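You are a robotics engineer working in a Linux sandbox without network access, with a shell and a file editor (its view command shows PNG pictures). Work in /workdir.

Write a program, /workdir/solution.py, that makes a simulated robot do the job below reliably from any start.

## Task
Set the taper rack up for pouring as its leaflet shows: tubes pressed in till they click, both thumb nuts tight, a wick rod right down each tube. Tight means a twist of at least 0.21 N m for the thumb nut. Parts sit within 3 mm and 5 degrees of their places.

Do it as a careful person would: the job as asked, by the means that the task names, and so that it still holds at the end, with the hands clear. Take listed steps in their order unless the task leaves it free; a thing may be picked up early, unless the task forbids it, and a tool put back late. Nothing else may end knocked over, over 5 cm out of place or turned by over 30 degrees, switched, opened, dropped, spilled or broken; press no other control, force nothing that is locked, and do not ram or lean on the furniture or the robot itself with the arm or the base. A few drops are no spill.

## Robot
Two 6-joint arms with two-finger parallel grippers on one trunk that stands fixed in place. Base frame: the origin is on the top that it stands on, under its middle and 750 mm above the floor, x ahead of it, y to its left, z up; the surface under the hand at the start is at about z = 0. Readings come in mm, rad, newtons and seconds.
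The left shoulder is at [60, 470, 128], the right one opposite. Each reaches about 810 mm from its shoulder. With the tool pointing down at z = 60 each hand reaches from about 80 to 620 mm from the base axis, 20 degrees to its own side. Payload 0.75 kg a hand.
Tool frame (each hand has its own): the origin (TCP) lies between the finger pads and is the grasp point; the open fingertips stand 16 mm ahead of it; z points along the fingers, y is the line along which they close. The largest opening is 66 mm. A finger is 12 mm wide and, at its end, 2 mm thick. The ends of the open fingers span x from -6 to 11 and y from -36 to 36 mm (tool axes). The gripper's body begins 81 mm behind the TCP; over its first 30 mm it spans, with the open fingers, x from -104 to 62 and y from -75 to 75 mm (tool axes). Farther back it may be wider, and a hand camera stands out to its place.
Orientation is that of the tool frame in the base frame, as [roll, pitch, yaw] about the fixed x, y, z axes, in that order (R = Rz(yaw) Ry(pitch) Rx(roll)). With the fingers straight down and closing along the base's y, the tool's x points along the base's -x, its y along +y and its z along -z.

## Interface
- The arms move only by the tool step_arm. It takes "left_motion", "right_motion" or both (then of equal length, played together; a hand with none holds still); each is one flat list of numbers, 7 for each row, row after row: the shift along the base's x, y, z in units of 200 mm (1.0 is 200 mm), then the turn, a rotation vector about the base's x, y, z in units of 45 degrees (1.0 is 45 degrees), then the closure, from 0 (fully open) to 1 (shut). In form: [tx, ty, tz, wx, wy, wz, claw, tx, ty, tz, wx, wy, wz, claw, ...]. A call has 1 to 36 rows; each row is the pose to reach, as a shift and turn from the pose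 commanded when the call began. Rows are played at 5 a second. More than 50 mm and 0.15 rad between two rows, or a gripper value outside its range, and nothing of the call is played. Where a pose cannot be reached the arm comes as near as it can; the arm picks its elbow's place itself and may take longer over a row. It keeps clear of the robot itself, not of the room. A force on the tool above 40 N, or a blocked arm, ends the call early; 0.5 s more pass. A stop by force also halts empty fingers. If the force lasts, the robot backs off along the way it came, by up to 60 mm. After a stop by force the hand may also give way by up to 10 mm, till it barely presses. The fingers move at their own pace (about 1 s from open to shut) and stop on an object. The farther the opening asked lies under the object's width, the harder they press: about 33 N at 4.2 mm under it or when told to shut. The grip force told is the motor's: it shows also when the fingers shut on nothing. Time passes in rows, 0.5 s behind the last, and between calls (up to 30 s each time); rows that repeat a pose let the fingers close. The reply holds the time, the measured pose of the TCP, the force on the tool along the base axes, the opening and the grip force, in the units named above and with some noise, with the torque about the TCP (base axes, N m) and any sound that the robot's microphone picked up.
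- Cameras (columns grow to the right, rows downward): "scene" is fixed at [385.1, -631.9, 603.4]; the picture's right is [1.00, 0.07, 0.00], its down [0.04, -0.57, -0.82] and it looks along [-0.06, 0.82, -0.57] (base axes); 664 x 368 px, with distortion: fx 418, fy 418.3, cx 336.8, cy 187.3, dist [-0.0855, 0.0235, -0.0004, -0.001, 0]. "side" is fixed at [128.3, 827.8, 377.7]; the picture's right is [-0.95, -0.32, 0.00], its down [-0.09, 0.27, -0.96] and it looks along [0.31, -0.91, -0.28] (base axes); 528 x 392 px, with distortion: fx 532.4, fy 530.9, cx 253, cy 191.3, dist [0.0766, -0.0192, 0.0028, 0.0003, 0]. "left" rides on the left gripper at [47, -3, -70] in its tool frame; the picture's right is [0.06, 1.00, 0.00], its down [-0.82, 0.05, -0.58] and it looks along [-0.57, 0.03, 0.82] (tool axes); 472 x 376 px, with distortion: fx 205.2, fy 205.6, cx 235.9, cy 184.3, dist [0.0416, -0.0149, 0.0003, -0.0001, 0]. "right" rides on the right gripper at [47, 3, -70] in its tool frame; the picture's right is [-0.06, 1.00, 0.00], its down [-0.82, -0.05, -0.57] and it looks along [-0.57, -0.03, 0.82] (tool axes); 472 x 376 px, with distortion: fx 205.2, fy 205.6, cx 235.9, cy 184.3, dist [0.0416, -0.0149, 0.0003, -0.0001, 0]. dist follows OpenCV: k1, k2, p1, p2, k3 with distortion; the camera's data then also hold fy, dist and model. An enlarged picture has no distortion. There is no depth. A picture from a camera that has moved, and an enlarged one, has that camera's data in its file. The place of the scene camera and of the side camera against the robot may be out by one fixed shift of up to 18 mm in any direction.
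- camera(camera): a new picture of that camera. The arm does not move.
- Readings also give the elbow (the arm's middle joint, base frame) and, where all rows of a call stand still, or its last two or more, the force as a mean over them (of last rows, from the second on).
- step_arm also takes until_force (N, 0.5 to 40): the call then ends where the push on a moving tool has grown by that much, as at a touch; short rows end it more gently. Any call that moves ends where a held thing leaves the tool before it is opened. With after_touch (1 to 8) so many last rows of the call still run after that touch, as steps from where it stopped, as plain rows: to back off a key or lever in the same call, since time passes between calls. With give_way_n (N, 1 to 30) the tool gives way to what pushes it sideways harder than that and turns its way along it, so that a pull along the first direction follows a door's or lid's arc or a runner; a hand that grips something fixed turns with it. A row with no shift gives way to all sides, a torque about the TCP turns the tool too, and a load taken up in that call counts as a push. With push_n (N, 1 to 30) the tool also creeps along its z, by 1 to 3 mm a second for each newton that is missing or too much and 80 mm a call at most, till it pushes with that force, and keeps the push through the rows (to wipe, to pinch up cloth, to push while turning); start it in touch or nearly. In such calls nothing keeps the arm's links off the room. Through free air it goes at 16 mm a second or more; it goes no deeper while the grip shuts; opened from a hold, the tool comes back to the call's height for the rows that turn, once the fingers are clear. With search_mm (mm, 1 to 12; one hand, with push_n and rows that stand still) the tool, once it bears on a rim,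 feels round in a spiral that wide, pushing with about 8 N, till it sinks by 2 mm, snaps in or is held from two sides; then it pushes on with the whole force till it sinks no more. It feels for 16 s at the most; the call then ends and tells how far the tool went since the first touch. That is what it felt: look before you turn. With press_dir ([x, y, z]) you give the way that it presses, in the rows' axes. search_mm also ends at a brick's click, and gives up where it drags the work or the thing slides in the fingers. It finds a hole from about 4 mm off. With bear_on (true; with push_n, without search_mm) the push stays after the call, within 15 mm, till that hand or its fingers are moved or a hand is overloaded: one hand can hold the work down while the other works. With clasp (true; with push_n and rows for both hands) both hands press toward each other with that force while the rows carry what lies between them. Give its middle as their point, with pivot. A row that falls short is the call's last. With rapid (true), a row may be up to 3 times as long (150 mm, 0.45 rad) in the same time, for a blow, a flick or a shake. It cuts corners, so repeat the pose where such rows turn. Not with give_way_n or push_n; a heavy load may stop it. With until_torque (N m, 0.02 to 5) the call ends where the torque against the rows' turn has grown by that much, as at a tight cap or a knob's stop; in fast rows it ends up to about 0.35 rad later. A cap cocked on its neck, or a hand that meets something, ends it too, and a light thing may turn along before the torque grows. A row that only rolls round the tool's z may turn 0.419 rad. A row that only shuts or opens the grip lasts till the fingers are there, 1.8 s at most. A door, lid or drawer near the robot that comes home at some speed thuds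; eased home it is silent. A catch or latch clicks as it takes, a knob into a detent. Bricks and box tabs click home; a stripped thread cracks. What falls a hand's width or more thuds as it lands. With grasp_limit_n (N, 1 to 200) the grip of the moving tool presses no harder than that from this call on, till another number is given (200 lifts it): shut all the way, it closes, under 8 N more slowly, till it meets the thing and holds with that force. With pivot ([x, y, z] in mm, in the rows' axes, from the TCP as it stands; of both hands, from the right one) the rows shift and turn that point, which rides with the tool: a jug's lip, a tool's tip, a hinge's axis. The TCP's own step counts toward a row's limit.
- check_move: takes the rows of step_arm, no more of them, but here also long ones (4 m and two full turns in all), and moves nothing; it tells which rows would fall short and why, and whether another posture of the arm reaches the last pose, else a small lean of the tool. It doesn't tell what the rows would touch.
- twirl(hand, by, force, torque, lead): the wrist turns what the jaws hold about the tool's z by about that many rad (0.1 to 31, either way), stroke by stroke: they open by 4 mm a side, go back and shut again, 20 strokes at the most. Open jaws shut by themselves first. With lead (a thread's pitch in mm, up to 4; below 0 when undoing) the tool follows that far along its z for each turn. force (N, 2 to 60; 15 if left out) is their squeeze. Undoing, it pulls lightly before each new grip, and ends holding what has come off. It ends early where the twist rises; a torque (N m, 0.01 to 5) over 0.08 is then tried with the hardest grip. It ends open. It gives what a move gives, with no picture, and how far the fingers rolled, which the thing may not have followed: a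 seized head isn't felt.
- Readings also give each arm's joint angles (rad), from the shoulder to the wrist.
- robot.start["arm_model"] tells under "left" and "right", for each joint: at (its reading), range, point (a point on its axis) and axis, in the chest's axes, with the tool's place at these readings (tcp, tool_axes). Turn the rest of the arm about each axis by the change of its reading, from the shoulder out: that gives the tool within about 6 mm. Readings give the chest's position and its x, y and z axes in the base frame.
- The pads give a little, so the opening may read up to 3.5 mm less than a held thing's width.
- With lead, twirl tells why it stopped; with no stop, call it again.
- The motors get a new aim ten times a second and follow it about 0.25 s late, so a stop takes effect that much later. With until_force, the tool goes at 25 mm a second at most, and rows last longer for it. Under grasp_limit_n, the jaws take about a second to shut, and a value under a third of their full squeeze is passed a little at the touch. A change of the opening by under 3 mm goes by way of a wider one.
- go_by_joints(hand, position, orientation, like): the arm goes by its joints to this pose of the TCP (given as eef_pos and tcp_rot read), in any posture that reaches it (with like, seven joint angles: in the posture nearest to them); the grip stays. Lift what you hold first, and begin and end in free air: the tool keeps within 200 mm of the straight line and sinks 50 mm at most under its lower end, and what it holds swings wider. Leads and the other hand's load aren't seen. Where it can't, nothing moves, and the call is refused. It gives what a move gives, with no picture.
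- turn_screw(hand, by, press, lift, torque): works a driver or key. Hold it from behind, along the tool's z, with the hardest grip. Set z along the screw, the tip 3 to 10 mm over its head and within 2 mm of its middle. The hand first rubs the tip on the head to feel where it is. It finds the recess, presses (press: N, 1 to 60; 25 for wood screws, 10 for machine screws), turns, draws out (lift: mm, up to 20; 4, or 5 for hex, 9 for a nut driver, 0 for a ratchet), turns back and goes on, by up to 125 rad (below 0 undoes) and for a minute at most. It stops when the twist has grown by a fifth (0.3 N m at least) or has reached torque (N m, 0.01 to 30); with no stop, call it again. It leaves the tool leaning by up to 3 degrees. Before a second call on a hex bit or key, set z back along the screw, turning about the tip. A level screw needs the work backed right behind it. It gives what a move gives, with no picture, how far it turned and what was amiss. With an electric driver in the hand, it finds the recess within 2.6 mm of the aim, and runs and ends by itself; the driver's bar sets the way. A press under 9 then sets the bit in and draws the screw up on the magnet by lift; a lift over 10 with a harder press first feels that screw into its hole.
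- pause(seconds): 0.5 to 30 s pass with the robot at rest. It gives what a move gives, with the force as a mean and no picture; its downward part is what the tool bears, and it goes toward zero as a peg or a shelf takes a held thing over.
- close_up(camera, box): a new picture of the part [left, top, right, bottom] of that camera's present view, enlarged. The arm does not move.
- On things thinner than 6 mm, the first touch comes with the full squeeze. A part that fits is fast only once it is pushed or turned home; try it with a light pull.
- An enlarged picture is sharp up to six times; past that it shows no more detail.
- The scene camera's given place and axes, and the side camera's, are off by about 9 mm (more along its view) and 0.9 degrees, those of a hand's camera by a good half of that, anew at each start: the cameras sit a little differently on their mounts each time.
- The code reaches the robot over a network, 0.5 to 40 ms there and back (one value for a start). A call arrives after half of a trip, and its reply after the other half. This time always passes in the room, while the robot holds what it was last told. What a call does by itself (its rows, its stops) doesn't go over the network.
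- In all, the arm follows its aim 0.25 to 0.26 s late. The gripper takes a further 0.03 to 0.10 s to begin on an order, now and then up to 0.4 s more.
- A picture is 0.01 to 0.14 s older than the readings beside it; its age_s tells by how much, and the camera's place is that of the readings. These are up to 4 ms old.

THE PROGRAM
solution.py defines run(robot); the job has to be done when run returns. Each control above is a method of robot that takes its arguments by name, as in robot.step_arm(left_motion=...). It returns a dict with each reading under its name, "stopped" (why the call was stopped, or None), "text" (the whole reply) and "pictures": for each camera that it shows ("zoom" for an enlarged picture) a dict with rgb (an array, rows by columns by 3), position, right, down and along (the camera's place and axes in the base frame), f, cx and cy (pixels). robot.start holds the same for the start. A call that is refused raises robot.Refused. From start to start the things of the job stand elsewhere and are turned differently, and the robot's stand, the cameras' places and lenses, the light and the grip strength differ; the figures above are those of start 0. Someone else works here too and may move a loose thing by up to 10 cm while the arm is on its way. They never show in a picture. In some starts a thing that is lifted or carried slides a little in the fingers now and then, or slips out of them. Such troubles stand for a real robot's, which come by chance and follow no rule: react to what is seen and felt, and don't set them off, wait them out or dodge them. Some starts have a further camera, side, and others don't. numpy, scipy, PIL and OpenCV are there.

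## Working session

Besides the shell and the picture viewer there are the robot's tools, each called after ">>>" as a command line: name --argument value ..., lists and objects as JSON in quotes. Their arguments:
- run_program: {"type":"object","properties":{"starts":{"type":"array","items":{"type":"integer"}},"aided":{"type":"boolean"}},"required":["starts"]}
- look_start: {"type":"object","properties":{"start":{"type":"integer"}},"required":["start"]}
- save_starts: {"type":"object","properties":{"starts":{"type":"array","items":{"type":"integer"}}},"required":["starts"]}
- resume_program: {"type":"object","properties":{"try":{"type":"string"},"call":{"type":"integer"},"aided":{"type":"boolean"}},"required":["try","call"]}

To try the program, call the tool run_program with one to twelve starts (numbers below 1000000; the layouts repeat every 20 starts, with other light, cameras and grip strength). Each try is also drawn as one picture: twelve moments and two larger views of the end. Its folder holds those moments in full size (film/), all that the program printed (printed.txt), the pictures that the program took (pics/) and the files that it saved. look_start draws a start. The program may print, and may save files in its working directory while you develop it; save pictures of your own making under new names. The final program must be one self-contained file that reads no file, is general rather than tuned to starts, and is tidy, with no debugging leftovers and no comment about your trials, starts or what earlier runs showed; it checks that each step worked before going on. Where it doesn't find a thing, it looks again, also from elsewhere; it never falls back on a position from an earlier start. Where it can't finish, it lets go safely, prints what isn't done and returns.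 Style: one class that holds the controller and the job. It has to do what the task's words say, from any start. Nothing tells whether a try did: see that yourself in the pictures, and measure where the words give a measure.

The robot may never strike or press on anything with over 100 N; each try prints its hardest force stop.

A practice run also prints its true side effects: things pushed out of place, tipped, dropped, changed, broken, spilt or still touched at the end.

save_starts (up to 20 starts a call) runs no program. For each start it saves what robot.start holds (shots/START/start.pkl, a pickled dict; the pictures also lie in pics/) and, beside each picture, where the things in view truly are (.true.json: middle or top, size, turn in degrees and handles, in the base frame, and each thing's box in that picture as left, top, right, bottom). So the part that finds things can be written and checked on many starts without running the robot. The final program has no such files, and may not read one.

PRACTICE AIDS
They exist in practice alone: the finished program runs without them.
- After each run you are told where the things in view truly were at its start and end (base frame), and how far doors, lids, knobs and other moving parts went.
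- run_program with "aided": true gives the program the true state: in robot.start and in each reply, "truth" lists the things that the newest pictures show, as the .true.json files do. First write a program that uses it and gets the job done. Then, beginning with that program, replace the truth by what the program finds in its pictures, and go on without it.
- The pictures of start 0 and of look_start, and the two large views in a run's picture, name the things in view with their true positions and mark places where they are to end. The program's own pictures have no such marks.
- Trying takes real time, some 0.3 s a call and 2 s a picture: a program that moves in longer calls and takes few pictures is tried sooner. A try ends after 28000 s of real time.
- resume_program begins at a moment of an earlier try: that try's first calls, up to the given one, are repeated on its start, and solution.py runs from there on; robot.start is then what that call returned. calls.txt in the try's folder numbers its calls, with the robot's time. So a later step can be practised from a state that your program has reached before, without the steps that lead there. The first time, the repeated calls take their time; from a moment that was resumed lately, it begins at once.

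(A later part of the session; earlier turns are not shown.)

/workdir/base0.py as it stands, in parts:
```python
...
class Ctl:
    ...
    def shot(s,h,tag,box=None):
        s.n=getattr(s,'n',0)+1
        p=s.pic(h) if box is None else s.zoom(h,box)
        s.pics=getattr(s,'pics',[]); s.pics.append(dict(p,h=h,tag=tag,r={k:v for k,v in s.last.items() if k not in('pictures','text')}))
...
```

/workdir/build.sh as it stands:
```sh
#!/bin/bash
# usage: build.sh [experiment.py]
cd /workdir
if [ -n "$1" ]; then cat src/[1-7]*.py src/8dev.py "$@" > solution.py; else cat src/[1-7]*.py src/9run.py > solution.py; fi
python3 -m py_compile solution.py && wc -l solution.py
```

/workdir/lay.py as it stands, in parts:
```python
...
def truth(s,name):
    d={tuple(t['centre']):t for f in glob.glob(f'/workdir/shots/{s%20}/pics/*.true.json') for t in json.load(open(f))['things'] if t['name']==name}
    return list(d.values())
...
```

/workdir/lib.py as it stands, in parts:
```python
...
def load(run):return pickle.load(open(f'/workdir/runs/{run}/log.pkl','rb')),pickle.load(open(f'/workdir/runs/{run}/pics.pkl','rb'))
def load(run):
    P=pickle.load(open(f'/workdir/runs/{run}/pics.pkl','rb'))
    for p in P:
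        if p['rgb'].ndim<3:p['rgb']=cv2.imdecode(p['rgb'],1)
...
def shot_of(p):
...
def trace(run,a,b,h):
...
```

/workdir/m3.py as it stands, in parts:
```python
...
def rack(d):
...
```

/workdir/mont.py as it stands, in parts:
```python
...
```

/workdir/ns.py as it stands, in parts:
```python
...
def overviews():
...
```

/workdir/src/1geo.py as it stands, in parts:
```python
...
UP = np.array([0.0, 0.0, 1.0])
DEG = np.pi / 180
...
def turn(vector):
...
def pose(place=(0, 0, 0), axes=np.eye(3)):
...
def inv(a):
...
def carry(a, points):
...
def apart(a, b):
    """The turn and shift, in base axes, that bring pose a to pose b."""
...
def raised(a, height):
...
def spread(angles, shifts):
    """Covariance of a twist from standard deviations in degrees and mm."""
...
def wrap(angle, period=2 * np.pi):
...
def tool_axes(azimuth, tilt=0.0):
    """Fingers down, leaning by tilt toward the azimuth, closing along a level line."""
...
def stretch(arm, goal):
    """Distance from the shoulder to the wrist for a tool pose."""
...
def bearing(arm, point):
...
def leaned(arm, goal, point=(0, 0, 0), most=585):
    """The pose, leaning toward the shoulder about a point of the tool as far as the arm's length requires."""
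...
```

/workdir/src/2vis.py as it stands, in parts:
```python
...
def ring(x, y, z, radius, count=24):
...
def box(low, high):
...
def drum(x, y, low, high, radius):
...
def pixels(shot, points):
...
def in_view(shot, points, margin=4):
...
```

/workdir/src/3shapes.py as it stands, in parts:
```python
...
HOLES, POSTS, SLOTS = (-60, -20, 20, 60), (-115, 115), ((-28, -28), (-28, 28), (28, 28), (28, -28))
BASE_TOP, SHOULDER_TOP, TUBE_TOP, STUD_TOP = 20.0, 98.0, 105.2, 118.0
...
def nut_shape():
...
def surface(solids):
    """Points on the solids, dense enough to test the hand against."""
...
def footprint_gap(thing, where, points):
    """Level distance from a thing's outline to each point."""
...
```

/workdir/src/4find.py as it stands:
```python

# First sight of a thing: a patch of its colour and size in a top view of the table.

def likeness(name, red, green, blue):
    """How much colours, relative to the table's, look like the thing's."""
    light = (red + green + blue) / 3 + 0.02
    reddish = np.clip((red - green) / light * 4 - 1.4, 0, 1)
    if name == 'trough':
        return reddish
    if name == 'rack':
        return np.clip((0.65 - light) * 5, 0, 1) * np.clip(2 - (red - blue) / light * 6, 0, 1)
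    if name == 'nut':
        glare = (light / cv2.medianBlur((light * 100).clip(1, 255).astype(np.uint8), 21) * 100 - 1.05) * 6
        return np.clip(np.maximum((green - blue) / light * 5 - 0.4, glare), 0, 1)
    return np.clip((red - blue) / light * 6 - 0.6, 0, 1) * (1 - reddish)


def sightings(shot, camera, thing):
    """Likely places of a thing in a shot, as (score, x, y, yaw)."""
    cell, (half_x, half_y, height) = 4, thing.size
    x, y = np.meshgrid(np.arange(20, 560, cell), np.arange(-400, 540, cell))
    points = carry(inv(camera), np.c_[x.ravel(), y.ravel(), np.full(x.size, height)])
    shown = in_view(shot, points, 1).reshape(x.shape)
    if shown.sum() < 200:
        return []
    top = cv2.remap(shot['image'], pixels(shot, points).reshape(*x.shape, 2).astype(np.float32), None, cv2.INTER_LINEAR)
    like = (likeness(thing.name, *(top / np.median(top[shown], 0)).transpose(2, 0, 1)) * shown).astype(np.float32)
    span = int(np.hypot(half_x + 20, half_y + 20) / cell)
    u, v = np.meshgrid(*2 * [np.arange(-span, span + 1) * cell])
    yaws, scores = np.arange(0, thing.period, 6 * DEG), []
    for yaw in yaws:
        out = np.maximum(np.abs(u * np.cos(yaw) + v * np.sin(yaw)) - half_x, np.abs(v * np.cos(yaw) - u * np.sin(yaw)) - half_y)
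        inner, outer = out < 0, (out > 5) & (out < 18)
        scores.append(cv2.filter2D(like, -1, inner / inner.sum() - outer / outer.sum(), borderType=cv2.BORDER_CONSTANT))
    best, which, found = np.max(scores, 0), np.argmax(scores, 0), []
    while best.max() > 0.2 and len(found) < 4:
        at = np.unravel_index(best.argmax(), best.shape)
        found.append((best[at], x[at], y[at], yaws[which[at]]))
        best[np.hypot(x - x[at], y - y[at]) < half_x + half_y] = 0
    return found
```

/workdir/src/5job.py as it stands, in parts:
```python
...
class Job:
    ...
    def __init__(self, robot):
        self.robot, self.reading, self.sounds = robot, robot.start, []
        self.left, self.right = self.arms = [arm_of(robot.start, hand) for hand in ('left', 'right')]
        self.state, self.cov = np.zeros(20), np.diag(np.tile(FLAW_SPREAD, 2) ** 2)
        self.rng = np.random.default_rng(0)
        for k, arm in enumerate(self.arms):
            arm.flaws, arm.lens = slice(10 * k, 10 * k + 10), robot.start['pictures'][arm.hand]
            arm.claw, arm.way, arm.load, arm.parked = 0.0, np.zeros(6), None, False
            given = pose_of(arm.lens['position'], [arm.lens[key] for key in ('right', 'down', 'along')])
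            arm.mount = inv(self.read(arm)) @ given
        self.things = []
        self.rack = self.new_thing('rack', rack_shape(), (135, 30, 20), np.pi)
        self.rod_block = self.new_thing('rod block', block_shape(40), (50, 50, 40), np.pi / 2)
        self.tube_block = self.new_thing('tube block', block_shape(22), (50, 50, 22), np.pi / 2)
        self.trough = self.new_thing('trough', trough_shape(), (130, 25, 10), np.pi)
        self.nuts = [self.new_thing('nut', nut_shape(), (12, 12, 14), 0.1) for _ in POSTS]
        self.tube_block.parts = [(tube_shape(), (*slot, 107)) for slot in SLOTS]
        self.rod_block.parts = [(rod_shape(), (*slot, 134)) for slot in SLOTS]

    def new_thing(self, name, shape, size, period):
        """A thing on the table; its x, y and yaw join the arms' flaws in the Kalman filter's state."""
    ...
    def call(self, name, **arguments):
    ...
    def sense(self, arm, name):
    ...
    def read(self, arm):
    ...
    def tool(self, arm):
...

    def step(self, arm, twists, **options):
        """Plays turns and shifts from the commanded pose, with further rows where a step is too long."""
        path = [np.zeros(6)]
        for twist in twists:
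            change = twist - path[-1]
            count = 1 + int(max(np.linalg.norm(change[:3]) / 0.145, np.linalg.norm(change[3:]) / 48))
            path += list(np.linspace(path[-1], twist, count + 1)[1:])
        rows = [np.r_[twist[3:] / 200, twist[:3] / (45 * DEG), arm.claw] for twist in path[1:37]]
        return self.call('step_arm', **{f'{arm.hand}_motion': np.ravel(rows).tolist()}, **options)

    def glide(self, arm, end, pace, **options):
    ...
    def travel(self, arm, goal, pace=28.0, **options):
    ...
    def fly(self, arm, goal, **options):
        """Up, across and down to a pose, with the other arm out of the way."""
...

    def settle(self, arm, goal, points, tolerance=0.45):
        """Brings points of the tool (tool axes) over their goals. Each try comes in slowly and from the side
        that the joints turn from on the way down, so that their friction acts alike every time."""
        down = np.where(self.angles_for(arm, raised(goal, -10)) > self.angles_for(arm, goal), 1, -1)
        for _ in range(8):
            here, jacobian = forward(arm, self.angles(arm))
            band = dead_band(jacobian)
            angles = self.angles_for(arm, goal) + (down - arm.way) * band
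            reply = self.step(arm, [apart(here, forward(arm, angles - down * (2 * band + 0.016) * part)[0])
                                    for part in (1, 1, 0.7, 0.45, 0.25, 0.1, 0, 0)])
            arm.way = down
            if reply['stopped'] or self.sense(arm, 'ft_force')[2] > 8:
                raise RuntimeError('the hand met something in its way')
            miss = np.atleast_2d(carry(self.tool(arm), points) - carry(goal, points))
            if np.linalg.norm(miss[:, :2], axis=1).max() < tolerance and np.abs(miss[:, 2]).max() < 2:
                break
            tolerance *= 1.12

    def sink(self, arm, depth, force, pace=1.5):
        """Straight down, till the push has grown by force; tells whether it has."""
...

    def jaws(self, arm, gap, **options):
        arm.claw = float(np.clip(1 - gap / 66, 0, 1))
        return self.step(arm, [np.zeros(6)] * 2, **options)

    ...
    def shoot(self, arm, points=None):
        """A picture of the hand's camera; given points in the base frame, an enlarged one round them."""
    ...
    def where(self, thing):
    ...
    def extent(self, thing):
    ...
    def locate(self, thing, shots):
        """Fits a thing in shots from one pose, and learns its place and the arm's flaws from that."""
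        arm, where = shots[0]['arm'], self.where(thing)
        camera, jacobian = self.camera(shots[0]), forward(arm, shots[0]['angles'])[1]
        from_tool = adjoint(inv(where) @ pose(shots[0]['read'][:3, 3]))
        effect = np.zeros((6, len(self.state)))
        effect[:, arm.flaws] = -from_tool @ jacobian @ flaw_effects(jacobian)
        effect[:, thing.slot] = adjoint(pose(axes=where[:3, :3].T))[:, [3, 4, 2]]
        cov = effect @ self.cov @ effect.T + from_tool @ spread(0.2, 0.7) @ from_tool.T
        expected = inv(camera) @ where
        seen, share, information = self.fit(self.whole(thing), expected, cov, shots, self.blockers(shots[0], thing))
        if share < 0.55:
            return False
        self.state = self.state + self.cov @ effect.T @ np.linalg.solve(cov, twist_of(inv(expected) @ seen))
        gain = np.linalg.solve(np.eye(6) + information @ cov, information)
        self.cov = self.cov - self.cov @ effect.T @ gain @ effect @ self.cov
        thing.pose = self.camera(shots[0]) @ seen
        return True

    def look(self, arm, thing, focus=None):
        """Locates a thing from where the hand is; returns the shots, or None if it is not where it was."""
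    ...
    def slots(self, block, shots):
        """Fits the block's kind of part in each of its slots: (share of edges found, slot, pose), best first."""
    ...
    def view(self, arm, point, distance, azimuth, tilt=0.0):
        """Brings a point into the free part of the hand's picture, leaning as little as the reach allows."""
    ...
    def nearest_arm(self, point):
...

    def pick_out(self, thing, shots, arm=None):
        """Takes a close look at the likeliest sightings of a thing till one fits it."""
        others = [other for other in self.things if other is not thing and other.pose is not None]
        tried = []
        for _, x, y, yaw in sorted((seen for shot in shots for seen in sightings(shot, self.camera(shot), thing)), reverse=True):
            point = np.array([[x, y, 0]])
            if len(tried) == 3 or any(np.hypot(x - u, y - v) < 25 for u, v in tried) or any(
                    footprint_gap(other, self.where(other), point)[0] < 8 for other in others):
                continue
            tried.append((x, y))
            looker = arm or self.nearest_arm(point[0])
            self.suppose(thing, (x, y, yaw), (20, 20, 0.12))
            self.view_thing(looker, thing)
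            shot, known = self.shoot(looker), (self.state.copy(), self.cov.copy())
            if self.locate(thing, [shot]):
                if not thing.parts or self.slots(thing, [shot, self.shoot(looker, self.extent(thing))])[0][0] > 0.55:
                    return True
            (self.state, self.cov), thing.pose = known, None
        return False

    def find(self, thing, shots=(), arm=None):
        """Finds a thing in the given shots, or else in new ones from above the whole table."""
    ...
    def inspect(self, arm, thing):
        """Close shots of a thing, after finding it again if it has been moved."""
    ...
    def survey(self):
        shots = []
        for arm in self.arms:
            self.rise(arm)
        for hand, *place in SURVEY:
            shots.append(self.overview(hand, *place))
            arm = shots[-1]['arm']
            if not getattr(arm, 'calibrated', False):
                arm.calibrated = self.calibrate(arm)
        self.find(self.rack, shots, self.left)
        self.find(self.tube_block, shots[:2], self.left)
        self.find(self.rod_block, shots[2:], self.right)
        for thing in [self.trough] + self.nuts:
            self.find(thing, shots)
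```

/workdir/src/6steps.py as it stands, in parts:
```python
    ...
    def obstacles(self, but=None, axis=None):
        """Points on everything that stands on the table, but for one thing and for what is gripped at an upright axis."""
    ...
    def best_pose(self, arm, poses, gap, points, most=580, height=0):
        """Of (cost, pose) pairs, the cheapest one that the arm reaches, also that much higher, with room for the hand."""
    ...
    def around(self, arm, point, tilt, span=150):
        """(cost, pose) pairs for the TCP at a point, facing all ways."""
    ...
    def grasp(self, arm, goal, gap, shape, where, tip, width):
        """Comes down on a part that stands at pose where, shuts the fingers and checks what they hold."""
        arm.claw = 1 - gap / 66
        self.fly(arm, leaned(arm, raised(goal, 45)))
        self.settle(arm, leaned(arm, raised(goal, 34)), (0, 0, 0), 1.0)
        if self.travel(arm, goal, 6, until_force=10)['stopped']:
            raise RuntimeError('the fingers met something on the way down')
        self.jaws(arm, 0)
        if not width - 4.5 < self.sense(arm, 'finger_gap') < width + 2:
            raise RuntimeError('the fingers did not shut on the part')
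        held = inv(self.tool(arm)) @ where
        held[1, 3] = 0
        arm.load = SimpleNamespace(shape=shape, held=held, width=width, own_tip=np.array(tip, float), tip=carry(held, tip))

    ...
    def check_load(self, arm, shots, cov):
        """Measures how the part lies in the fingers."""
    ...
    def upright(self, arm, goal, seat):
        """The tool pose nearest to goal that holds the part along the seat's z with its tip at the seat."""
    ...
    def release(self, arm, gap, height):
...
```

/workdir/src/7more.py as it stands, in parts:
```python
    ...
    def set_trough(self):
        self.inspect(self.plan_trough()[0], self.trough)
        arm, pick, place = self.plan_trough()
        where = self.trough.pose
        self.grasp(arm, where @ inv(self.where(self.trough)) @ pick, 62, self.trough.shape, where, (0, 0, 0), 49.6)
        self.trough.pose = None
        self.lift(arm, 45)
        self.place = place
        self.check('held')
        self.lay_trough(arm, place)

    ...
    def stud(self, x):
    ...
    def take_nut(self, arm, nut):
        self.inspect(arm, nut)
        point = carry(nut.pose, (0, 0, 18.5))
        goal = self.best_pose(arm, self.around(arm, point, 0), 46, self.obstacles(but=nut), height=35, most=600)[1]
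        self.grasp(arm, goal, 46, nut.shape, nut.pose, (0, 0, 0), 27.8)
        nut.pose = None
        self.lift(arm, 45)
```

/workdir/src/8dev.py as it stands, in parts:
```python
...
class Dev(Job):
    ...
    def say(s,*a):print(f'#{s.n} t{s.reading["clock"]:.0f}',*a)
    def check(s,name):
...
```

View /workdir/pics/m.png

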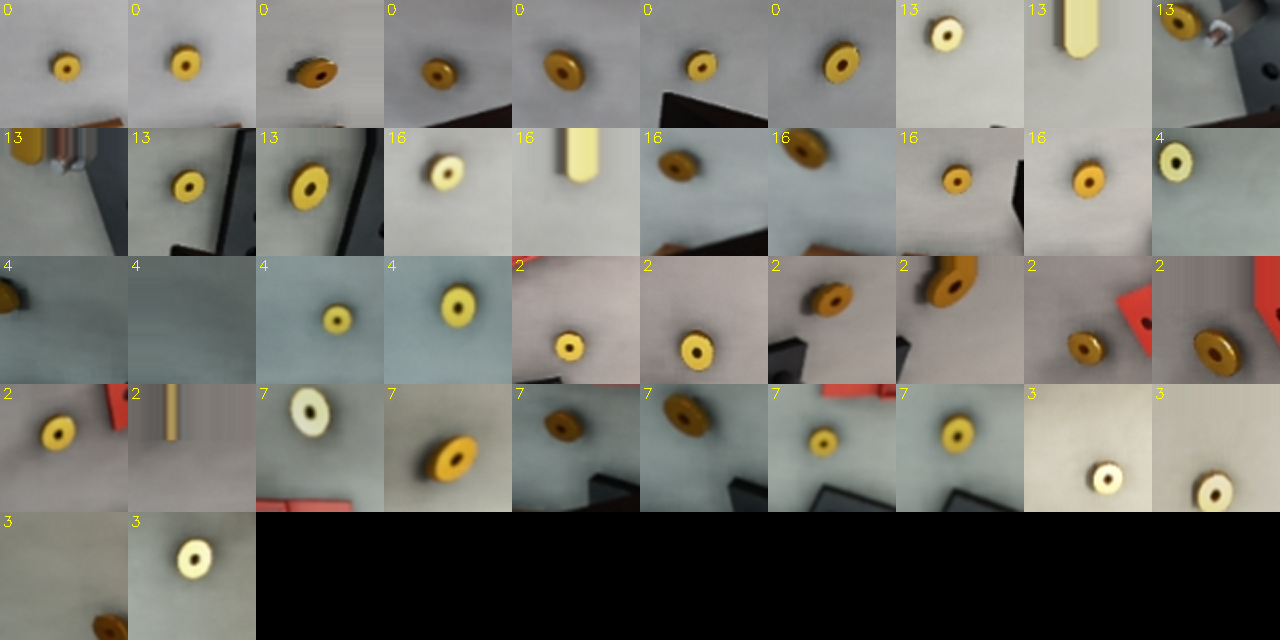

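View /workdir/pics/m2.png

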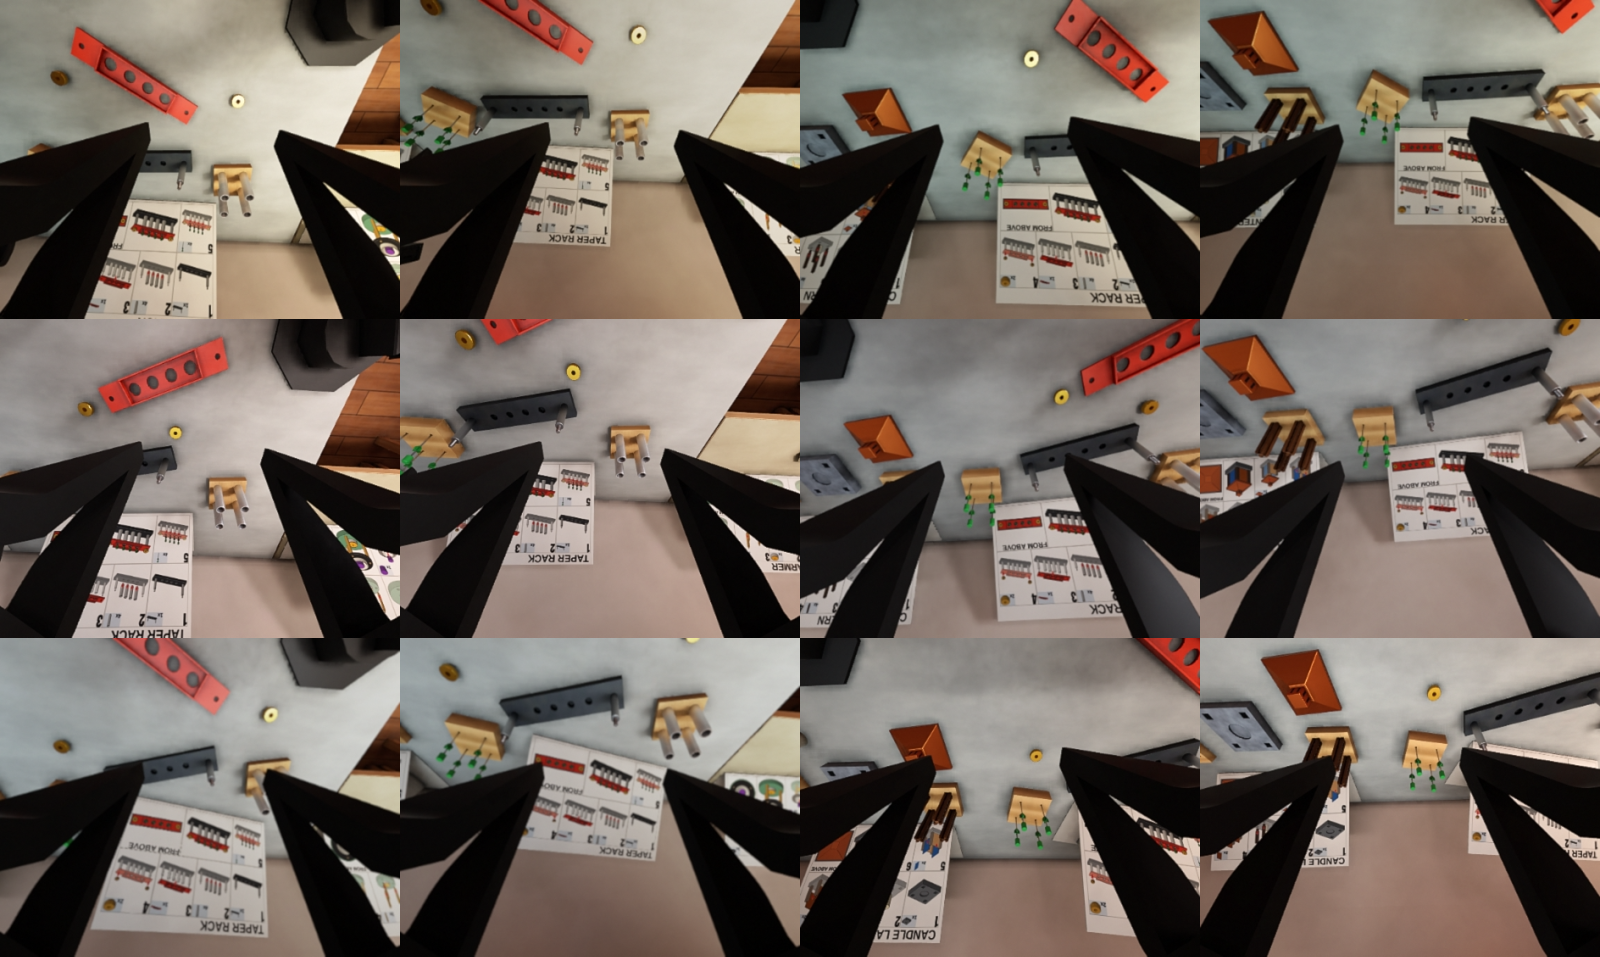

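```bash
cd /workdir; export OMP_NUM_THREADS=1 OPENBLAS_NUM_THREADS=1; python3 - <<'E'
s=open('src/4find.py').read()
s='''

# First sight of a thing: a patch of its colour and size in a top view of the table.

def likeness(name, red, green, blue):
    """How much colours, relative to the table's, look like the thing's."""
    light = (red + green + blue) / 3 + 0.02
    reddish = np.clip((red - green) / light * 4 - 1.4, 0, 1)
    if name == 'trough':
        return reddish
    if name == 'rack':
        return np.clip((0.65 - light) * 5, 0, 1) * np.clip(2 - (red - blue) / light * 6, 0, 1)
    return np.clip((red - blue) / light * 6 - 0.6, 0, 1) * (1 - reddish)


def patch_scores(top, shown, cell, thing):
    """How well a rectangle of the thing's colour fits at each cell, and at which yaw."""
    like = (likeness(thing.name, *(top / np.median(top[shown], 0)).transpose(2, 0, 1)) * shown).astype(np.float32)
    half_x, half_y, _ = thing.size
    span = int(np.hypot(half_x + 20, half_y + 20) / cell)
    u, v = np.meshgrid(*2 * [np.arange(-span, span + 1) * cell])
    yaws, scores = np.arange(0, thing.period, 6 * DEG), []
    for yaw in yaws:
        cos, sin = np.cos(yaw), np.sin(yaw)
        out = np.maximum(np.abs(u * cos + v * sin) - half_x, np.abs(v * cos - u * sin) - half_y)
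        inner, outer = out < 0, (out > 5) & (out < 18)
        scores.append(cv2.filter2D(like, -1, inner / inner.sum() - outer / outer.sum(), borderType=cv2.BORDER_CONSTANT))
    return np.max(scores, 0), yaws[np.argmax(scores, 0)]


def disc_scores(top, shown, cell):
    """How well an even, brassy or glaring disc with a dark hole fits at each cell."""
    colour = np.log(top + 10)
    face, table = (np.array([np.roll(colour, np.round(at[:2] / cell).astype(int), (0, 1))
                             for at in ring(0, 0, 0, radius, 12)[1]]) for radius in (9, 24))
    middle, ground = face.mean(0), np.median(table, 0)
    contrast = np.sort(np.linalg.norm(table - middle, axis=3), 0)[2]
    uneven = sum(np.median(np.linalg.norm(a - b, axis=3), 0) for a, b in ((face, middle), (table, ground)))
    hole, tint = (middle - colour).mean(2), (middle - ground) @ (0.6, 0.5, -1)
    score = contrast / (contrast + uneven + 0.1) * np.clip(hole * 4, 0, 1) * np.clip(tint * 10 + 0.8, 0, 1)
    return score * shown, 0 * score


def sightings(shot, camera, thing):
    """Likely places of a thing in a shot, as (score, x, y, yaw)."""
    cell, found = 2 if thing.name == 'nut' else 4, []
    x, y = np.meshgrid(np.arange(20, 560, cell), np.arange(-400, 540, cell))
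    points = carry(inv(camera), np.c_[x.ravel(), y.ravel(), np.full(x.size, thing.size[2])])
    shown = in_view(shot, points, 1).reshape(x.shape)
    if shown.mean() < 0.01:
        return found
    top = cv2.remap(shot['image'], pixels(shot, points).reshape(*x.shape, 2).astype(np.float32), None, cv2.INTER_LINEAR)
    score, yaw = disc_scores(top, shown, cell) if thing.name == 'nut' else patch_scores(top, shown, cell, thing)
    while score.max() > 0.2 and len(found) < 4:
        at = np.unravel_index(score.argmax(), score.shape)
        found.append((score[at], x[at], y[at], yaw[at]))
        score[np.hypot(x - x[at], y - y[at]) < sum(thing.size[:2])] = 0
    return found
'''
open('src/4find.py','w').write(s)
E
cat > ns2.py <<'E'
from ns import *
V=overviews();nut=SimpleNamespace(name='nut',size=(12,12,15),period=.1)
for s,(r,O) in V.items():
    N=np.array([t['centre'][:2] for t in truth(s,'thumb nut')]);t0=time.time()
    for p in O:
        S=sightings(shot_of(p),p['camera'],nut)
        print(s,p['n'],' '.join(('%.2f*%d(%.0f)'%(a,np.linalg.norm(N-(x,y),axis=1).argmin(),np.linalg.norm(N-(x,y),axis=1).min()) if np.linalg.norm(N-(x,y),axis=1).min()<60 else '%.2f(%d,%d)'%(a,x,y)) for a,x,y,_ in S))
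print(time.time()-t0)
E
python3 ns2.py
```

```text
0 3 0.83*1(11) 0.79*0(3) 0.60(82,530) 0.52(436,338)
0 6 0.85*1(13) 0.82(548,-360) 0.80(526,-286) 0.79*0(6)
0 9 0.84*0(8) 0.75*1(5) 0.70(500,-188) 0.70(546,-198)
0 12 0.77*1(5) 0.72(414,-382) 0.70*0(14) 0.69(490,-276)
13 3 0.80*1(39) 0.69(80,528) 0.60*0(31) 0.55(542,48)
13 6 0.52(318,204) 0.52(522,92) 0.49(346,268) 0.47(314,-154)
13 9 0.75*1(9) 0.74(80,-382) 0.73(550,-390) 0.69(364,-212)
13 12 0.79*1(13) 0.76(456,-350) 0.67(366,-216) 0.63(402,-148)
16 3 0.86*1(29) 0.66(82,528) 0.60*0(20) 0.58(538,186)
16 6 0.86*1(35) 0.66(322,428) 0.66(502,-216) 0.64(458,-168)
16 9 0.78*1(16) 0.74(406,-300) 0.64(546,-8) 0.62(430,-316)
16 12 0.80*1(11) 0.76(410,-294) 0.66(406,-344) 0.63(546,-4)
4 3 0.71*0(40) 0.64*1(30) 0.61(402,264) 0.61(84,528)
4 6 0.66(514,-286) 0.59(432,144) 0.52(354,268) 0.50(308,504)
4 9 0.78*1(16) 0.54(522,-108) 0.54(372,-176) 0.52(458,-108)
4 12 0.80*1(14) 0.69(472,-372) 0.57(376,-382) 0.56(448,-116)
2 3 0.80*0(28) 0.77*1(24) 0.63(516,348) 0.60(460,344)
2 6 0.79*0(22) 0.79*1(20) 0.62(512,346) 0.59(458,342)
2 9 0.82*0(23) 0.78(86,-386) 0.75*1(16) 0.69(544,-248)
2 12 0.74*0(33) 0.67(526,-256) 0.62(432,318) 0.56(458,-392)
7 3 0.84*1(23) 0.81*0(19) 0.55(440,372) 0.51(78,520)
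7 6 0.83*1(25) 0.66(486,-312) 0.63(502,-252) 0.60(522,-206)
7 9 0.79*1(13) 0.77*0(6) 0.73(528,-224) 0.63(462,-212)
7 12 0.80*1(14) 0.70(514,-216) 0.69(544,406) 0.69(210,-392)
3 3 0.87*1(47) 0.64(480,360) 0.62(542,366) 0.59*0(32)
3 6 0.74*1(49) 0.72(508,-290) 0.70(548,-354) 0.70(480,342)
3 9 0.79*1(15) 0.68(508,-260) 0.66(468,-246) 0.65(510,-192)
3 12 0.69(396,-388) 0.66(500,-258) 0.66(428,320) 0.66(462,-246)
2.218679189682007
```

```bash
cd /workdir; export OMP_NUM_THREADS=1 OPENBLAS_NUM_THREADS=1; python3 - <<'E'
s=open('src/4find.py').read()
a=s.index('def disc_scores');b=s.index('def sightings')
s=s[:a]+'''def disc_scores(top, shown, cell):
    """How well an even, brassy or glaring disc with a dark hole, on bare table, fits at each cell."""
    colour = np.log(top + 10)
    face, round_it = (np.array([np.roll(colour, np.round(at[:2] / cell).astype(int), (0, 1))
                                for at in ring(0, 0, 0, radius, 12)[1]]) for radius in (9, 26))
    middle, ground = face.mean(0), np.median(round_it, 0)
    contrast = np.linalg.norm(ground - middle, axis=2)
    uneven = sum(np.sort(np.linalg.norm(a - b, axis=3), 0)[8] for a, b in ((face, middle), (round_it, ground)))
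    cast = ground - np.median(colour[shown], 0)
    strange = 2 * np.ptp(cast, axis=2) + np.abs(cast.mean(2)) / 2
    hole, tint = (middle - colour).mean(2), (middle - ground) @ (0.6, 0.5, -1)
    score = np.clip(hole * 4, 0, 1) * np.clip(tint * 10 + 0.8, 0, 1) * contrast / (contrast + 2 * uneven + 0.05)
    return score * shown / (1 + strange ** 2), 0 * score


'''+s[b:]
open('src/4find.py','w').write(s)
E
python3 ns2.py
```

```text
0 3 0.73*1(13) 0.70*0(3) 0.31(384,350) 0.29(404,282)
0 6 0.76*1(10) 0.70*0(6) 0.51(526,-286) 0.32(380,332)
0 9 0.77*0(10) 0.65*1(5) 0.48(494,-294) 0.47*0(24)
0 12 0.66*1(5) 0.47(490,-276) 0.43(536,-180) 0.41(524,-240)
13 3 0.64*1(38) 0.50*0(33) 0.37(310,200) 0.29(522,224)
13 6 0.35(316,206) 0.31(366,180) 0.30(536,230) 0.26(348,268)
13 9 0.57*1(11) 0.47(298,216) 0.45(364,-212) 0.43(398,-144)
13 12 0.53*1(12) 0.48(298,208) 0.42(366,-216) 0.41(400,-148)
16 3 0.76*1(30) 0.47*0(17) 0.32(380,364) 0.30*1(38)
16 6 0.79*1(35) 0.44(436,508) 0.40(496,-206) 0.40(522,-178)
16 9 0.71*1(16) 0.40(542,-10) 0.36(406,-26) 0.35(388,-108)
16 12 0.72*1(11) 0.38(402,-354) 0.37(408,-24) 0.37(366,-340)
4 3 0.57*0(40) 0.38*1(29) 0.31(402,268) 0.29(312,282)
4 6 0.44(512,-284) 0.39(432,144) 0.30(480,244) 0.30(466,138)
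4 9 0.65*1(16) 0.38(446,6) 0.36(368,-110) 0.36(372,-170)
4 12 0.69*1(15) 0.40(380,-342) 0.35(366,-188) 0.34(358,-114)
2 3 0.67*0(26) 0.62*1(26) 0.35(454,274) 0.33(520,288)
2 6 0.68*0(22) 0.68*1(20) 0.37(512,344) 0.34(516,288)
2 9 0.73*0(22) 0.65*1(16) 0.36(520,-260) 0.30*0(43)
2 12 0.43(526,-256) 0.36(502,-268) 0.35(432,314) 0.34(426,236)
7 3 0.71*0(20) 0.66*1(23) 0.40(442,376) 0.36(420,360)
7 6 0.72*1(23) 0.39(496,-240) 0.39(442,378) 0.34(520,-202)
7 9 0.70*1(13) 0.63*0(7) 0.50(528,-224) 0.41(516,-146)
7 12 0.70*1(16) 0.47(512,-216) 0.41(506,-140) 0.40(390,222)
3 3 0.69*1(47) 0.50(322,108) 0.47*0(32) 0.43(506,188)
3 6 0.45*0(28) 0.39(480,342) 0.36(510,170) 0.35(428,360)
3 9 0.69*1(15) 0.43(468,-246) 0.42(508,-190) 0.41(506,-258)
3 12 0.44(472,232) 0.41(486,-152) 0.41(510,386) 0.40(400,238)
1.8294322490692139
```

```bash
cd /workdir; export OMP_NUM_THREADS=1 OPENBLAS_NUM_THREADS=1; python3 - <<'E'
from lib import *
import os,re,collections
C=collections.Counter()
for r in sorted(os.listdir('runs')):
    if not os.path.exists(f'runs/{r}/log.pkl'):continue
    for l in pickle.load(open(f'runs/{r}/log.pkl','rb')):
        st=l['r'].get('stopped')
        if st:C[re.sub(r'[-\d.]+','N',st)]+=1
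for k,v in C.items():print(v,k)
L,P=load('015_start3')
for l in L:
    if l['n'] in(143,144):print(l['r'].get('text'))
trace('015_start3',138,146,'left')
print([ (r,l['kw'],l['r']['text']) for r in sorted(os.listdir('runs')) if os.path.exists(f'runs/{r}/log.pkl') for l in pickle.load(open(f'runs/{r}/log.pkl','rb')) if l['name']=='go_by_joints'][:1])
E
```

```text
40 stopped in row N (left hand): the force on the tool changed by as much as was asked; the commanded pose now lies on the row's line, as far along as the tool got
7 stopped in row N (left hand): the force on the tool passed its limit at N N (the readings are from after the stop); the commanded pose is now the measured one
2 the grip shut on nothing
2 stopped in row N (right hand): the force on the tool changed by as much as was asked; the commanded pose now lies on the row's line, as far along as the tool got
1 the twist at the wrist rose to the torque asked for
1 stopped in row N (right hand): the held thing left the tool; the commanded pose is now the measured one
3.68 times; it has an f, cx and cy of its own
clock: 259.1
left_eef_pos: [390.3, 174.4, 129.1]
left_tcp_rot: [3.065, -0.009, 2.382]
left_ft_force: [-0.4, 0.5, -1.2]
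left_moment: [-0.08, -0.07, 0.01]
left_finger_gap: 26.4
left_gripper_force: 29.6
left_joint angles: [0.764, 0.325, 0.0, 1.466, -0.079, 1.361, 0.021]
left_elbow: [170.2, 363.7, 392.4]
right_eef_pos: [298.0, -392.3, 285.2]
right_tcp_rot: [3.129, 0.087, -2.794]
right_ft_force: [0.3, 0.2, -0.2]
right_moment: [-0.02, -0.02, 0.01]
right_finger_gap: 65.9
right_gripper_force: 0.1
right_joint angles: [0.302, -0.398, 0.0, 1.778, 0.016, 1.674, -0.044]
right_elbow: [0.4, -487.0, 428.6]
left joints allow a turn about the tool's z of: [2.967, -2.967]
chest position: [0.2, -0.0, 128.0]
chest axes: [[1.0, 0.0, 0.0], [0.0, 1.0, 0.0], [0.0, 0.0, 1.0]]
stopped in row 16 (left hand): the force on the tool changed by as much as was asked; the commanded pose now lies on the row's line, as far along as the tool got
138 4 [-24.94  10.05  -8.18] 1.00 [387.5, 174.5, 151.3] [3.3, -5.4, 0.1] 26.4 [0.768, 0.307, 0.0, 1.415, -0.075, 1.436, 0.023]   []
139 8 [  1.07   0.8  -24.46] 1.00 [387.3, 176.6, 138.9] [0.9, -0.9, 2.0] 26.4 [0.768, 0.307, 0.0, 1.457, -0.08, 1.391, 0.03]   []
140 8 [ 1.15 -1.18  0.34] 1.00 [389.5, 175.6, 139.1] [-0.6, -0.6, 0.7] 26.4 [0.764, 0.316, 0.0, 1.445, -0.079, 1.395, 0.021]   []
141 8 [-1.07 -0.17  0.16] 1.00 [387.9, 175.8, 139.9] [-0.1, -0.2, 1.1] 26.4 [0.766, 0.311, 0.0, 1.449, -0.079, 1.396, 0.023]   []
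142 8 [ 0.55 -0.38 -0.61] 1.00 [388.4, 175.1, 138.6] [0.0, 0.9, -0.2] 26.4 [0.766, 0.316, 0.0, 1.445, -0.077, 1.398, 0.021]   []
144 18 [  0.   0. -14.] 1.00 [390.3, 174.4, 129.1] [-0.4, 0.5, -1.2] 26.4 [0.764, 0.325, 0.0, 1.466, -0.079, 1.361, 0.021]  stopped in row 16 (left hand): the force on the tool changed by as much as was asked; the commanded pose now lies on the row's line, as far along as the tool got []
[]
```

```bash
cd /workdir; export OMP_NUM_THREADS=1 OPENBLAS_NUM_THREADS=1; python3 - <<'E'
s=open('src/5job.py').read()
s=s.replace("""        rows = [np.r_[twist[3:] / 200, twist[:3] / (45 * DEG), arm.claw] for twist in path[1:37]]
        return self.call('step_arm', **{f'{arm.hand}_motion': np.ravel(rows).tolist()}, **options)
""","""        return self.play(arm, path[1:37], **options)
""")
s=s.replace('''    def step(self, arm, twists, **options):
''','''    def play(self, arm, twists, **options):
        """One row for each twist; arm.aim follows the commanded axes."""
        rows = [np.r_[twist[3:] / 200, twist[:3] / (45 * DEG), arm.claw] for twist in twists]
        reply = self.call('step_arm', **{f'{arm.hand}_motion': np.ravel(rows).tolist()}, **options)
        reset = 'now the measured' in (reply['stopped'] or '')
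        arm.aim = self.read(arm)[:3, :3] if reset else turn(twists[-1][:3]) @ arm.aim
        return reply

    def step(self, arm, twists, **options):
''')
s=s.replace("""arm.claw, arm.way, arm.load, arm.parked = 0.0, np.zeros(6), None, False
""","""arm.claw, arm.way, arm.aim, arm.load, arm.parked = 0.0, np.zeros(6), self.read(arm)[:3, :3], None, False
""")
s=s.replace('''    def jaws(self''','''    def take_aim(self, arm):
        """Commands the pose that is read, so that the commanded axes are known exactly."""
        place, angles = self.sense(arm, 'eef_pos') + 8 * UP, self.sense(arm, 'tcp_rot')
        self.call('go_by_joints', hand=arm.hand, position=place.tolist(), orientation=angles.tolist(),
                  like=self.sense(arm, 'joint angles').tolist())
        arm.aim, arm.way = Rotation.from_euler('xyz', angles).as_matrix(), np.zeros(6)

    def roll(self, arm, angle, pace=0.41, **options):
        """Turns the last joint alone, clockwise as the hand sees it."""
        angles = np.linspace(0, angle, int(abs(angle) / pace) + 2)[1:]
        return self.play(arm, [np.r_[arm.aim[:, 2] * wrap(part), 0, 0, 0] for part in angles], **options)

    def jaws(self''')
s=s.replace("self.new_thing('nut', nut_shape(), (12, 12, 14), 0.1)","self.new_thing('nut', nut_shape(), (14, 14, 15), 0.1)")
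s=s.replace("""            if self.locate(thing, [shot]):
                if not thing.parts or self.slots(thing, [shot, self.shoot(looker, self.extent(thing))])[0][0] > 0.55:
                    return True
""","""            if self.locate(thing, [shot]) and self.room_round(thing, self.where(thing)[:3, 3]) > 8:
                if not thing.parts or self.slots(thing, [shot, self.shoot(looker, self.extent(thing))])[0][0] > 0.55:
                    return True
""")
s=s.replace("""        others = [other for other in self.things if other is not thing and other.pose is not None]
        tried = []
""","""        tried = []
""")
s=s.replace("""            point = np.array([[x, y, 0]])
            if len(tried) == 3 or any(np.hypot(x - u, y - v) < 25 for u, v in tried) or any(
                    footprint_gap(other, self.where(other), point)[0] < 8 for other in others):
                continue
            tried.append((x, y))
            looker = arm or self.nearest_arm(point[0])
""","""            point = np.array([x, y, 0])
            if len(tried) == 3 or any(np.hypot(x - u, y - v) < 25 for u, v in tried) or self.room_round(thing, point) < 12:
                continue
            tried.append((x, y))
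            looker = arm or self.nearest_arm(point)
""")
s=s.replace('''    def pick_out(self''','''    def room_round(self, thing, point):
        """Level distance from a point to the nearest known thing but this one."""
        return min([footprint_gap(other, self.where(other), [point])[0] for other in self.things
                    if other is not thing and other.pose is not None], default=np.inf)

    def pick_out(self''')
s=s.replace("        if share < 0.55:\n            return False","        if share < (0.63 if thing.name == 'nut' else 0.55):\n            return False")
s=s.replace("""        self.find(self.rod_block, shots[2:], self.right)
""","""        self.inspect(self.right, self.rack)
        self.find(self.rod_block, shots[2:], self.right)
""")
open('src/5job.py','w').write(s)
s=open('src/7more.py').read()
s=s.replace("""        self.inspect(arm, nut)
        point = carry(nut.pose, (0, 0, 18.5))
        goal = self.best_pose(arm, self.around(arm, point, 0), 46, self.obstacles(but=nut), height=35, most=600)[1]
""","""        self.inspect(arm, nut)
        for close in (True, False):
            poses = self.around(arm, carry(nut.pose, (0, 0, 21)), 0)
            goal = self.best_pose(arm, poses, 46, self.obstacles(but=nut), height=35, most=600)[1]
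            if close:
                self.fly(arm, leaned(arm, raised(goal, 50)))
                self.look(arm, nut)
""")
s=s.replace("        self.place = place\n        self.check('held')\n","")
open('src/7more.py','w').write(s)
s=open('src/6steps.py').read()
s=s.replace("""        self.fly(arm, leaned(arm, raised(goal, 45)))
        self.settle(arm, leaned(arm, raised(goal, 34)), (0, 0, 0), 1.0)""","""        self.approach(arm, leaned(arm, raised(goal, 45)))
        self.settle(arm, leaned(arm, raised(goal, 34)), (0, 0, 0), 1.0)""")
open('src/6steps.py','w').write(s)
s=open('src/5job.py').read()
s=s.replace('''    def settle(self''','''    def approach(self, arm, goal):
        """Straight to a pose if the hand is close to it, else through the free air above."""
        off = apart(self.tool(arm), goal)
        if np.linalg.norm(off[3:5]) < 15 and np.linalg.norm(off[:3]) < 0.3:
            return self.travel(arm, goal, 12)
        return self.fly(arm, goal)

    def settle(self''')
open('src/5job.py','w').write(s)
E
cat > x_a.py <<'E'
def experiment(s):
    s.survey()
    s.set_trough()
    for a in s.arms:
        x=min(POSTS,key=lambda x:stretch(a,s.stud(x)));nut=min([n for n in s.nuts if n.pose is not None],key=lambda n:stretch(a,n.pose))
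        s.take_nut(a,nut)
        p=s.stud(x)[:3,3];az=bearing(a,p)+2.75
        s.view(a,p,125,az);s.take_aim(a)
        sh=s.look(a,s.rack,carry(s.stud(x),surface([box((-25,-25,-12),(25,25,-12))])))
        sh=[s.shoot(a),s.shoot(a,carry(s.tool(a),surface([drum(0,0,0,16,16)])))]
        s.check_load(a,sh,spread((2,2,.01),(2,2,2)))
        seat=s.rack.pose@pose((x,0,STUD_TOP));g=s.upright(a,pose(p,tool_axes(az)),seat)
        s.say('tool tilt',carry(inv(pose(axes=seat[:3,:3])),g[:3,2])/DEG)
        s.travel(a,leaned(a,raised(g,14),a.load.tip,600),10);s.settle(a,raised(g,4),a.load.tip,.4)
        def tell(t):s.tell(a,t+' tcp %s q %s'%(carry(inv(seat)@s.tool(a),(0,0,0)),np.round(s.angles(a)*1000)))
        def true():
            for t in s.call('camera',camera=a.hand).get('truth',[]):
                if t['name']=='rack base' or t['name']=='thumb nut' and t['centre'][2]>50:print('      TRUE',t['name'],t['centre'],t['yaw'],t['tilt'])
        tell('settled');true()
        s.sink(a,14,6,.8);tell('sunk');true()
        for k in range(11):
            s.step(a,[np.r_[0,0,0,0,0,-1.1]]);s.jaws(a,0,grasp_limit_n=10);tell('shut')
            r=s.roll(a,s.angles(a)[5]+2.8,until_torque=.1);tell('stroke %d'%k);true()
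            s.jaws(a,38);tell('open')
            s.roll(a,s.angles(a)[5]-2.8)
            if r['stopped']:break
        s.check('run'+a.hand)
        s.jaws(a,0,grasp_limit_n=200);tell('hard')
        for k in range(14):
            s.roll(a,.04,.02);tell('tight')
            if abs(s.sense(a,'moment')[2])>.4:break
        true()
        s.release(a,46,40);true()
    s.inspect(a,s.rack)
E
./build.sh x_a.py
```

```text
1218 solution.py
```

>>> run_program --starts '[3,17,9]' --aided true

```text
start 3: the program ran to its end; ended at 401 s after 272 calls; force stops 0; side effects: none; picture: runs/016_start3/film.png
truly, at the start (base frame, mm): rack base middle [391.0, 61.0, 59.0], turned 92.0 degrees; wick rod middle [420.0, -216.0, 71.0], turned 57.0 degrees; wick rod middle [451.0, -170.0, 71.0], turned 57.0 degrees; wick rod middle [406.0, -138.0, 71.0], turned 57.0 degrees; wick rod middle [374.0, -184.0, 71.0], turned 57.0 degrees; pouring trough middle [194.0, 89.0, 10.0], turned -123.0 degrees; mould tube middle [477.0, 280.0, 59.0], turned 92.0 degrees; mould tube middle [475.0, 336.0, 59.0], turned 92.0 degrees; mould tube middle [419.0, 334.0, 59.0], turned 92.0 degrees; mould tube middle [421.0, 278.0, 59.0], turned 92.0 degrees; thumb nut middle [228.0, 299.0, 8.0], turned -120.0 degrees; thumb nut middle [189.0, -72.0, 8.0], turned 116.0 degrees; rod block middle [413.0, -177.0, 20.0], turned -123.0 degrees; tube block middle [448.0, 307.0, 11.0], turned -88.0 degrees; lantern post middle [410.0, -380.0, 69.0], turned -90.0 degrees; taper rack leaflet middle [637.0, 57.0, 133.0], turned -92.0 degrees
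truly, at the end (base frame, mm): rack base middle [391.0, 61.0, 59.0], turned 92.0 degrees; wick rod middle [420.0, -216.0, 71.0], turned 57.0 degrees; wick rod middle [451.0, -170.0, 71.0], turned 57.0 degrees; wick rod middle [406.0, -138.0, 71.0], turned 57.0 degrees; wick rod middle [374.0, -184.0, 71.0], turned 57.0 degrees; pouring trough middle [392.0, 60.0, 108.0], turned -88.0 degrees; mould tube middle [477.0, 280.0, 59.0], turned 92.0 degrees; mould tube middle [475.0, 336.0, 59.0], turned 92.0 degrees; mould tube middle [419.0, 334.0, 59.0], turned 92.0 degrees; mould tube middle [421.0, 278.0, 59.0], turned 92.0 degrees; thumb nut middle [387.0, 176.0, 114.0], turned 59.0 degrees; thumb nut middle [394.0, -54.0, 121.0], turned -149.0 degrees; rod block middle [413.0, -177.0, 20.0], turned -123.0 degrees; taper rack leaflet middle [637.0, 57.0, 133.0], turned -92.0 degrees; tube block middle [448.0, 307.0, 11.0], turned -88.0 degrees; lantern post middle [410.0, -380.0, 69.0], turned -90.0 degrees
ok wall 964

start 17: the program ran to its end; ended at 395 s after 271 calls; force stops 0; side effects: none; picture: runs/016_start17/film.png
truly, at the start (base frame, mm): rack base middle [393.0, 67.0, 59.0], turned -109.0 degrees; wick rod middle [420.0, -193.0, 71.0], turned 102.0 degrees; wick rod middle [409.0, -138.0, 71.0], turned 102.0 degrees; wick rod middle [355.0, -148.0, 71.0], turned 102.0 degrees; wick rod middle [365.0, -203.0, 71.0], turned 102.0 degrees; pouring trough middle [269.0, 81.0, 10.0], turned -88.0 degrees; mould tube middle [313.0, 276.0, 59.0], turned 64.0 degrees; mould tube middle [338.0, 326.0, 59.0], turned 64.0 degrees; mould tube middle [287.0, 351.0, 59.0], turned 64.0 degrees; mould tube middle [263.0, 301.0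, 59.0], turned 64.0 degrees; thumb nut middle [152.0, 143.0, 8.0], turned -48.0 degrees; thumb nut middle [131.0, -63.0, 8.0], turned -75.0 degrees; rod block middle [388.0, -171.0, 20.0], turned -78.0 degrees; tube block middle [300.0, 313.0, 11.0], turned -116.0 degrees; taper rack leaflet middle [623.0, -38.0, 133.0], turned -95.0 degrees; lantern post middle [410.0, -380.0, 69.0], turned -90.0 degrees
truly, at the end (base frame, mm): rack base middle [393.0, 67.0, 59.0], turned -109.0 degrees; wick rod middle [420.0, -193.0, 71.0], turned 102.0 degrees; wick rod middle [409.0, -138.0, 71.0], turned 102.0 degrees; wick rod middle [355.0, -148.0, 71.0], turned 102.0 degrees; wick rod middle [365.0, -203.0, 71.0], turned 102.0 degrees; pouring trough middle [392.0, 67.0, 108.0], turned -109.0 degrees; mould tube middle [313.0, 276.0, 59.0], turned 64.0 degrees; mould tube middle [338.0, 326.0, 59.0], turned 64.0 degrees; mould tube middle [287.0, 351.0, 59.0], turned 64.0 degrees; mould tube middle [263.0, 301.0, 59.0], turned 64.0 degrees; thumb nut middle [430.0, 176.0, 114.0], turned 124.0 degrees; thumb nut middle [356.0, -42.0, 121.0], turned 21.0 degrees; rod block middle [388.0, -171.0, 20.0], turned -78.0 degrees; taper rack leaflet middle [623.0, -38.0, 133.0], turned -95.0 degrees; tube block middle [300.0, 313.0, 11.0], turned -116.0 degrees; lantern post middle [410.0, -380.0, 69.0], turned -90.0 degrees
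ok wall 935

start 9: the program ran to its end; ended at 406 s after 274 calls; force stops 0; side effects: none; picture: runs/016_start9/film.png
truly, at the start (base frame, mm): rack base middle [316.0, 46.0, 59.0], turned 23.0 degrees; wick rod middle [420.0, -139.0, 71.0], turned 121.0 degrees; wick rod middle [392.0, -91.0, 71.0], turned 121.0 degrees; wick rod middle [344.0, -117.0, 71.0], turned 121.0 degrees; wick rod middle [371.0, -166.0, 71.0], turned 121.0 degrees; pouring trough middle [125.0, 207.0, 10.0], turned 170.0 degrees; mould tube middle [430.0, 360.0, 59.0], turned 119.0 degrees; mould tube middle [402.0, 408.0, 59.0], turned 119.0 degrees; mould tube middle [353.0, 381.0, 59.0], turned 119.0 degrees; mould tube middle [381.0, 332.0, 59.0], turned 119.0 degrees; thumb nut middle [166.0, 325.0, 8.0], turned 113.0 degrees; thumb nut middle [138.0, 63.0, 8.0], turned 30.0 degrees; rod block middle [382.0, -128.0, 20.0], turned -59.0 degrees; taper rack leaflet middle [581.0, 40.0, 133.0], turned -93.0 degrees; tube block middle [391.0, 370.0, 11.0], turned -61.0 degrees; lantern post middle [360.0, -330.0, 69.0], turned -90.0 degrees
truly, at the end (base frame, mm): rack base middle [315.0, 47.0, 59.0], turned 22.0 degrees; wick rod middle [420.0, -139.0, 71.0], turned 121.0 degrees; wick rod middle [392.0, -91.0, 71.0], turned 121.0 degrees; wick rod middle [344.0, -117.0, 71.0], turned 121.0 degrees; wick rod middle [371.0, -166.0, 71.0], turned 121.0 degrees; pouring trough middle [315.0, 47.0, 108.0], turned -158.0 degrees; mould tube middle [430.0, 360.0, 59.0], turned 119.0 degrees; mould tube middle [402.0, 408.0, 59.0], turned 119.0 degrees; mould tube middle [353.0, 381.0, 59.0], turned 119.0 degrees; mould tube middle [381.0, 332.0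, 59.0], turned 119.0 degrees; thumb nut middle [209.0, 4.0, 114.0], turned -141.0 degrees; thumb nut middle [163.0, 0.0, 12.0], turned 32.0 degrees; rod block middle [382.0, -128.0, 20.0], turned -59.0 degrees; taper rack leaflet middle [581.0, 40.0, 133.0], turned -93.0 degrees; tube block middle [391.0, 370.0, 11.0], turned -61.0 degrees; lantern post middle [360.0, -330.0, 69.0], turned -90.0 degrees
ok wall 972
```

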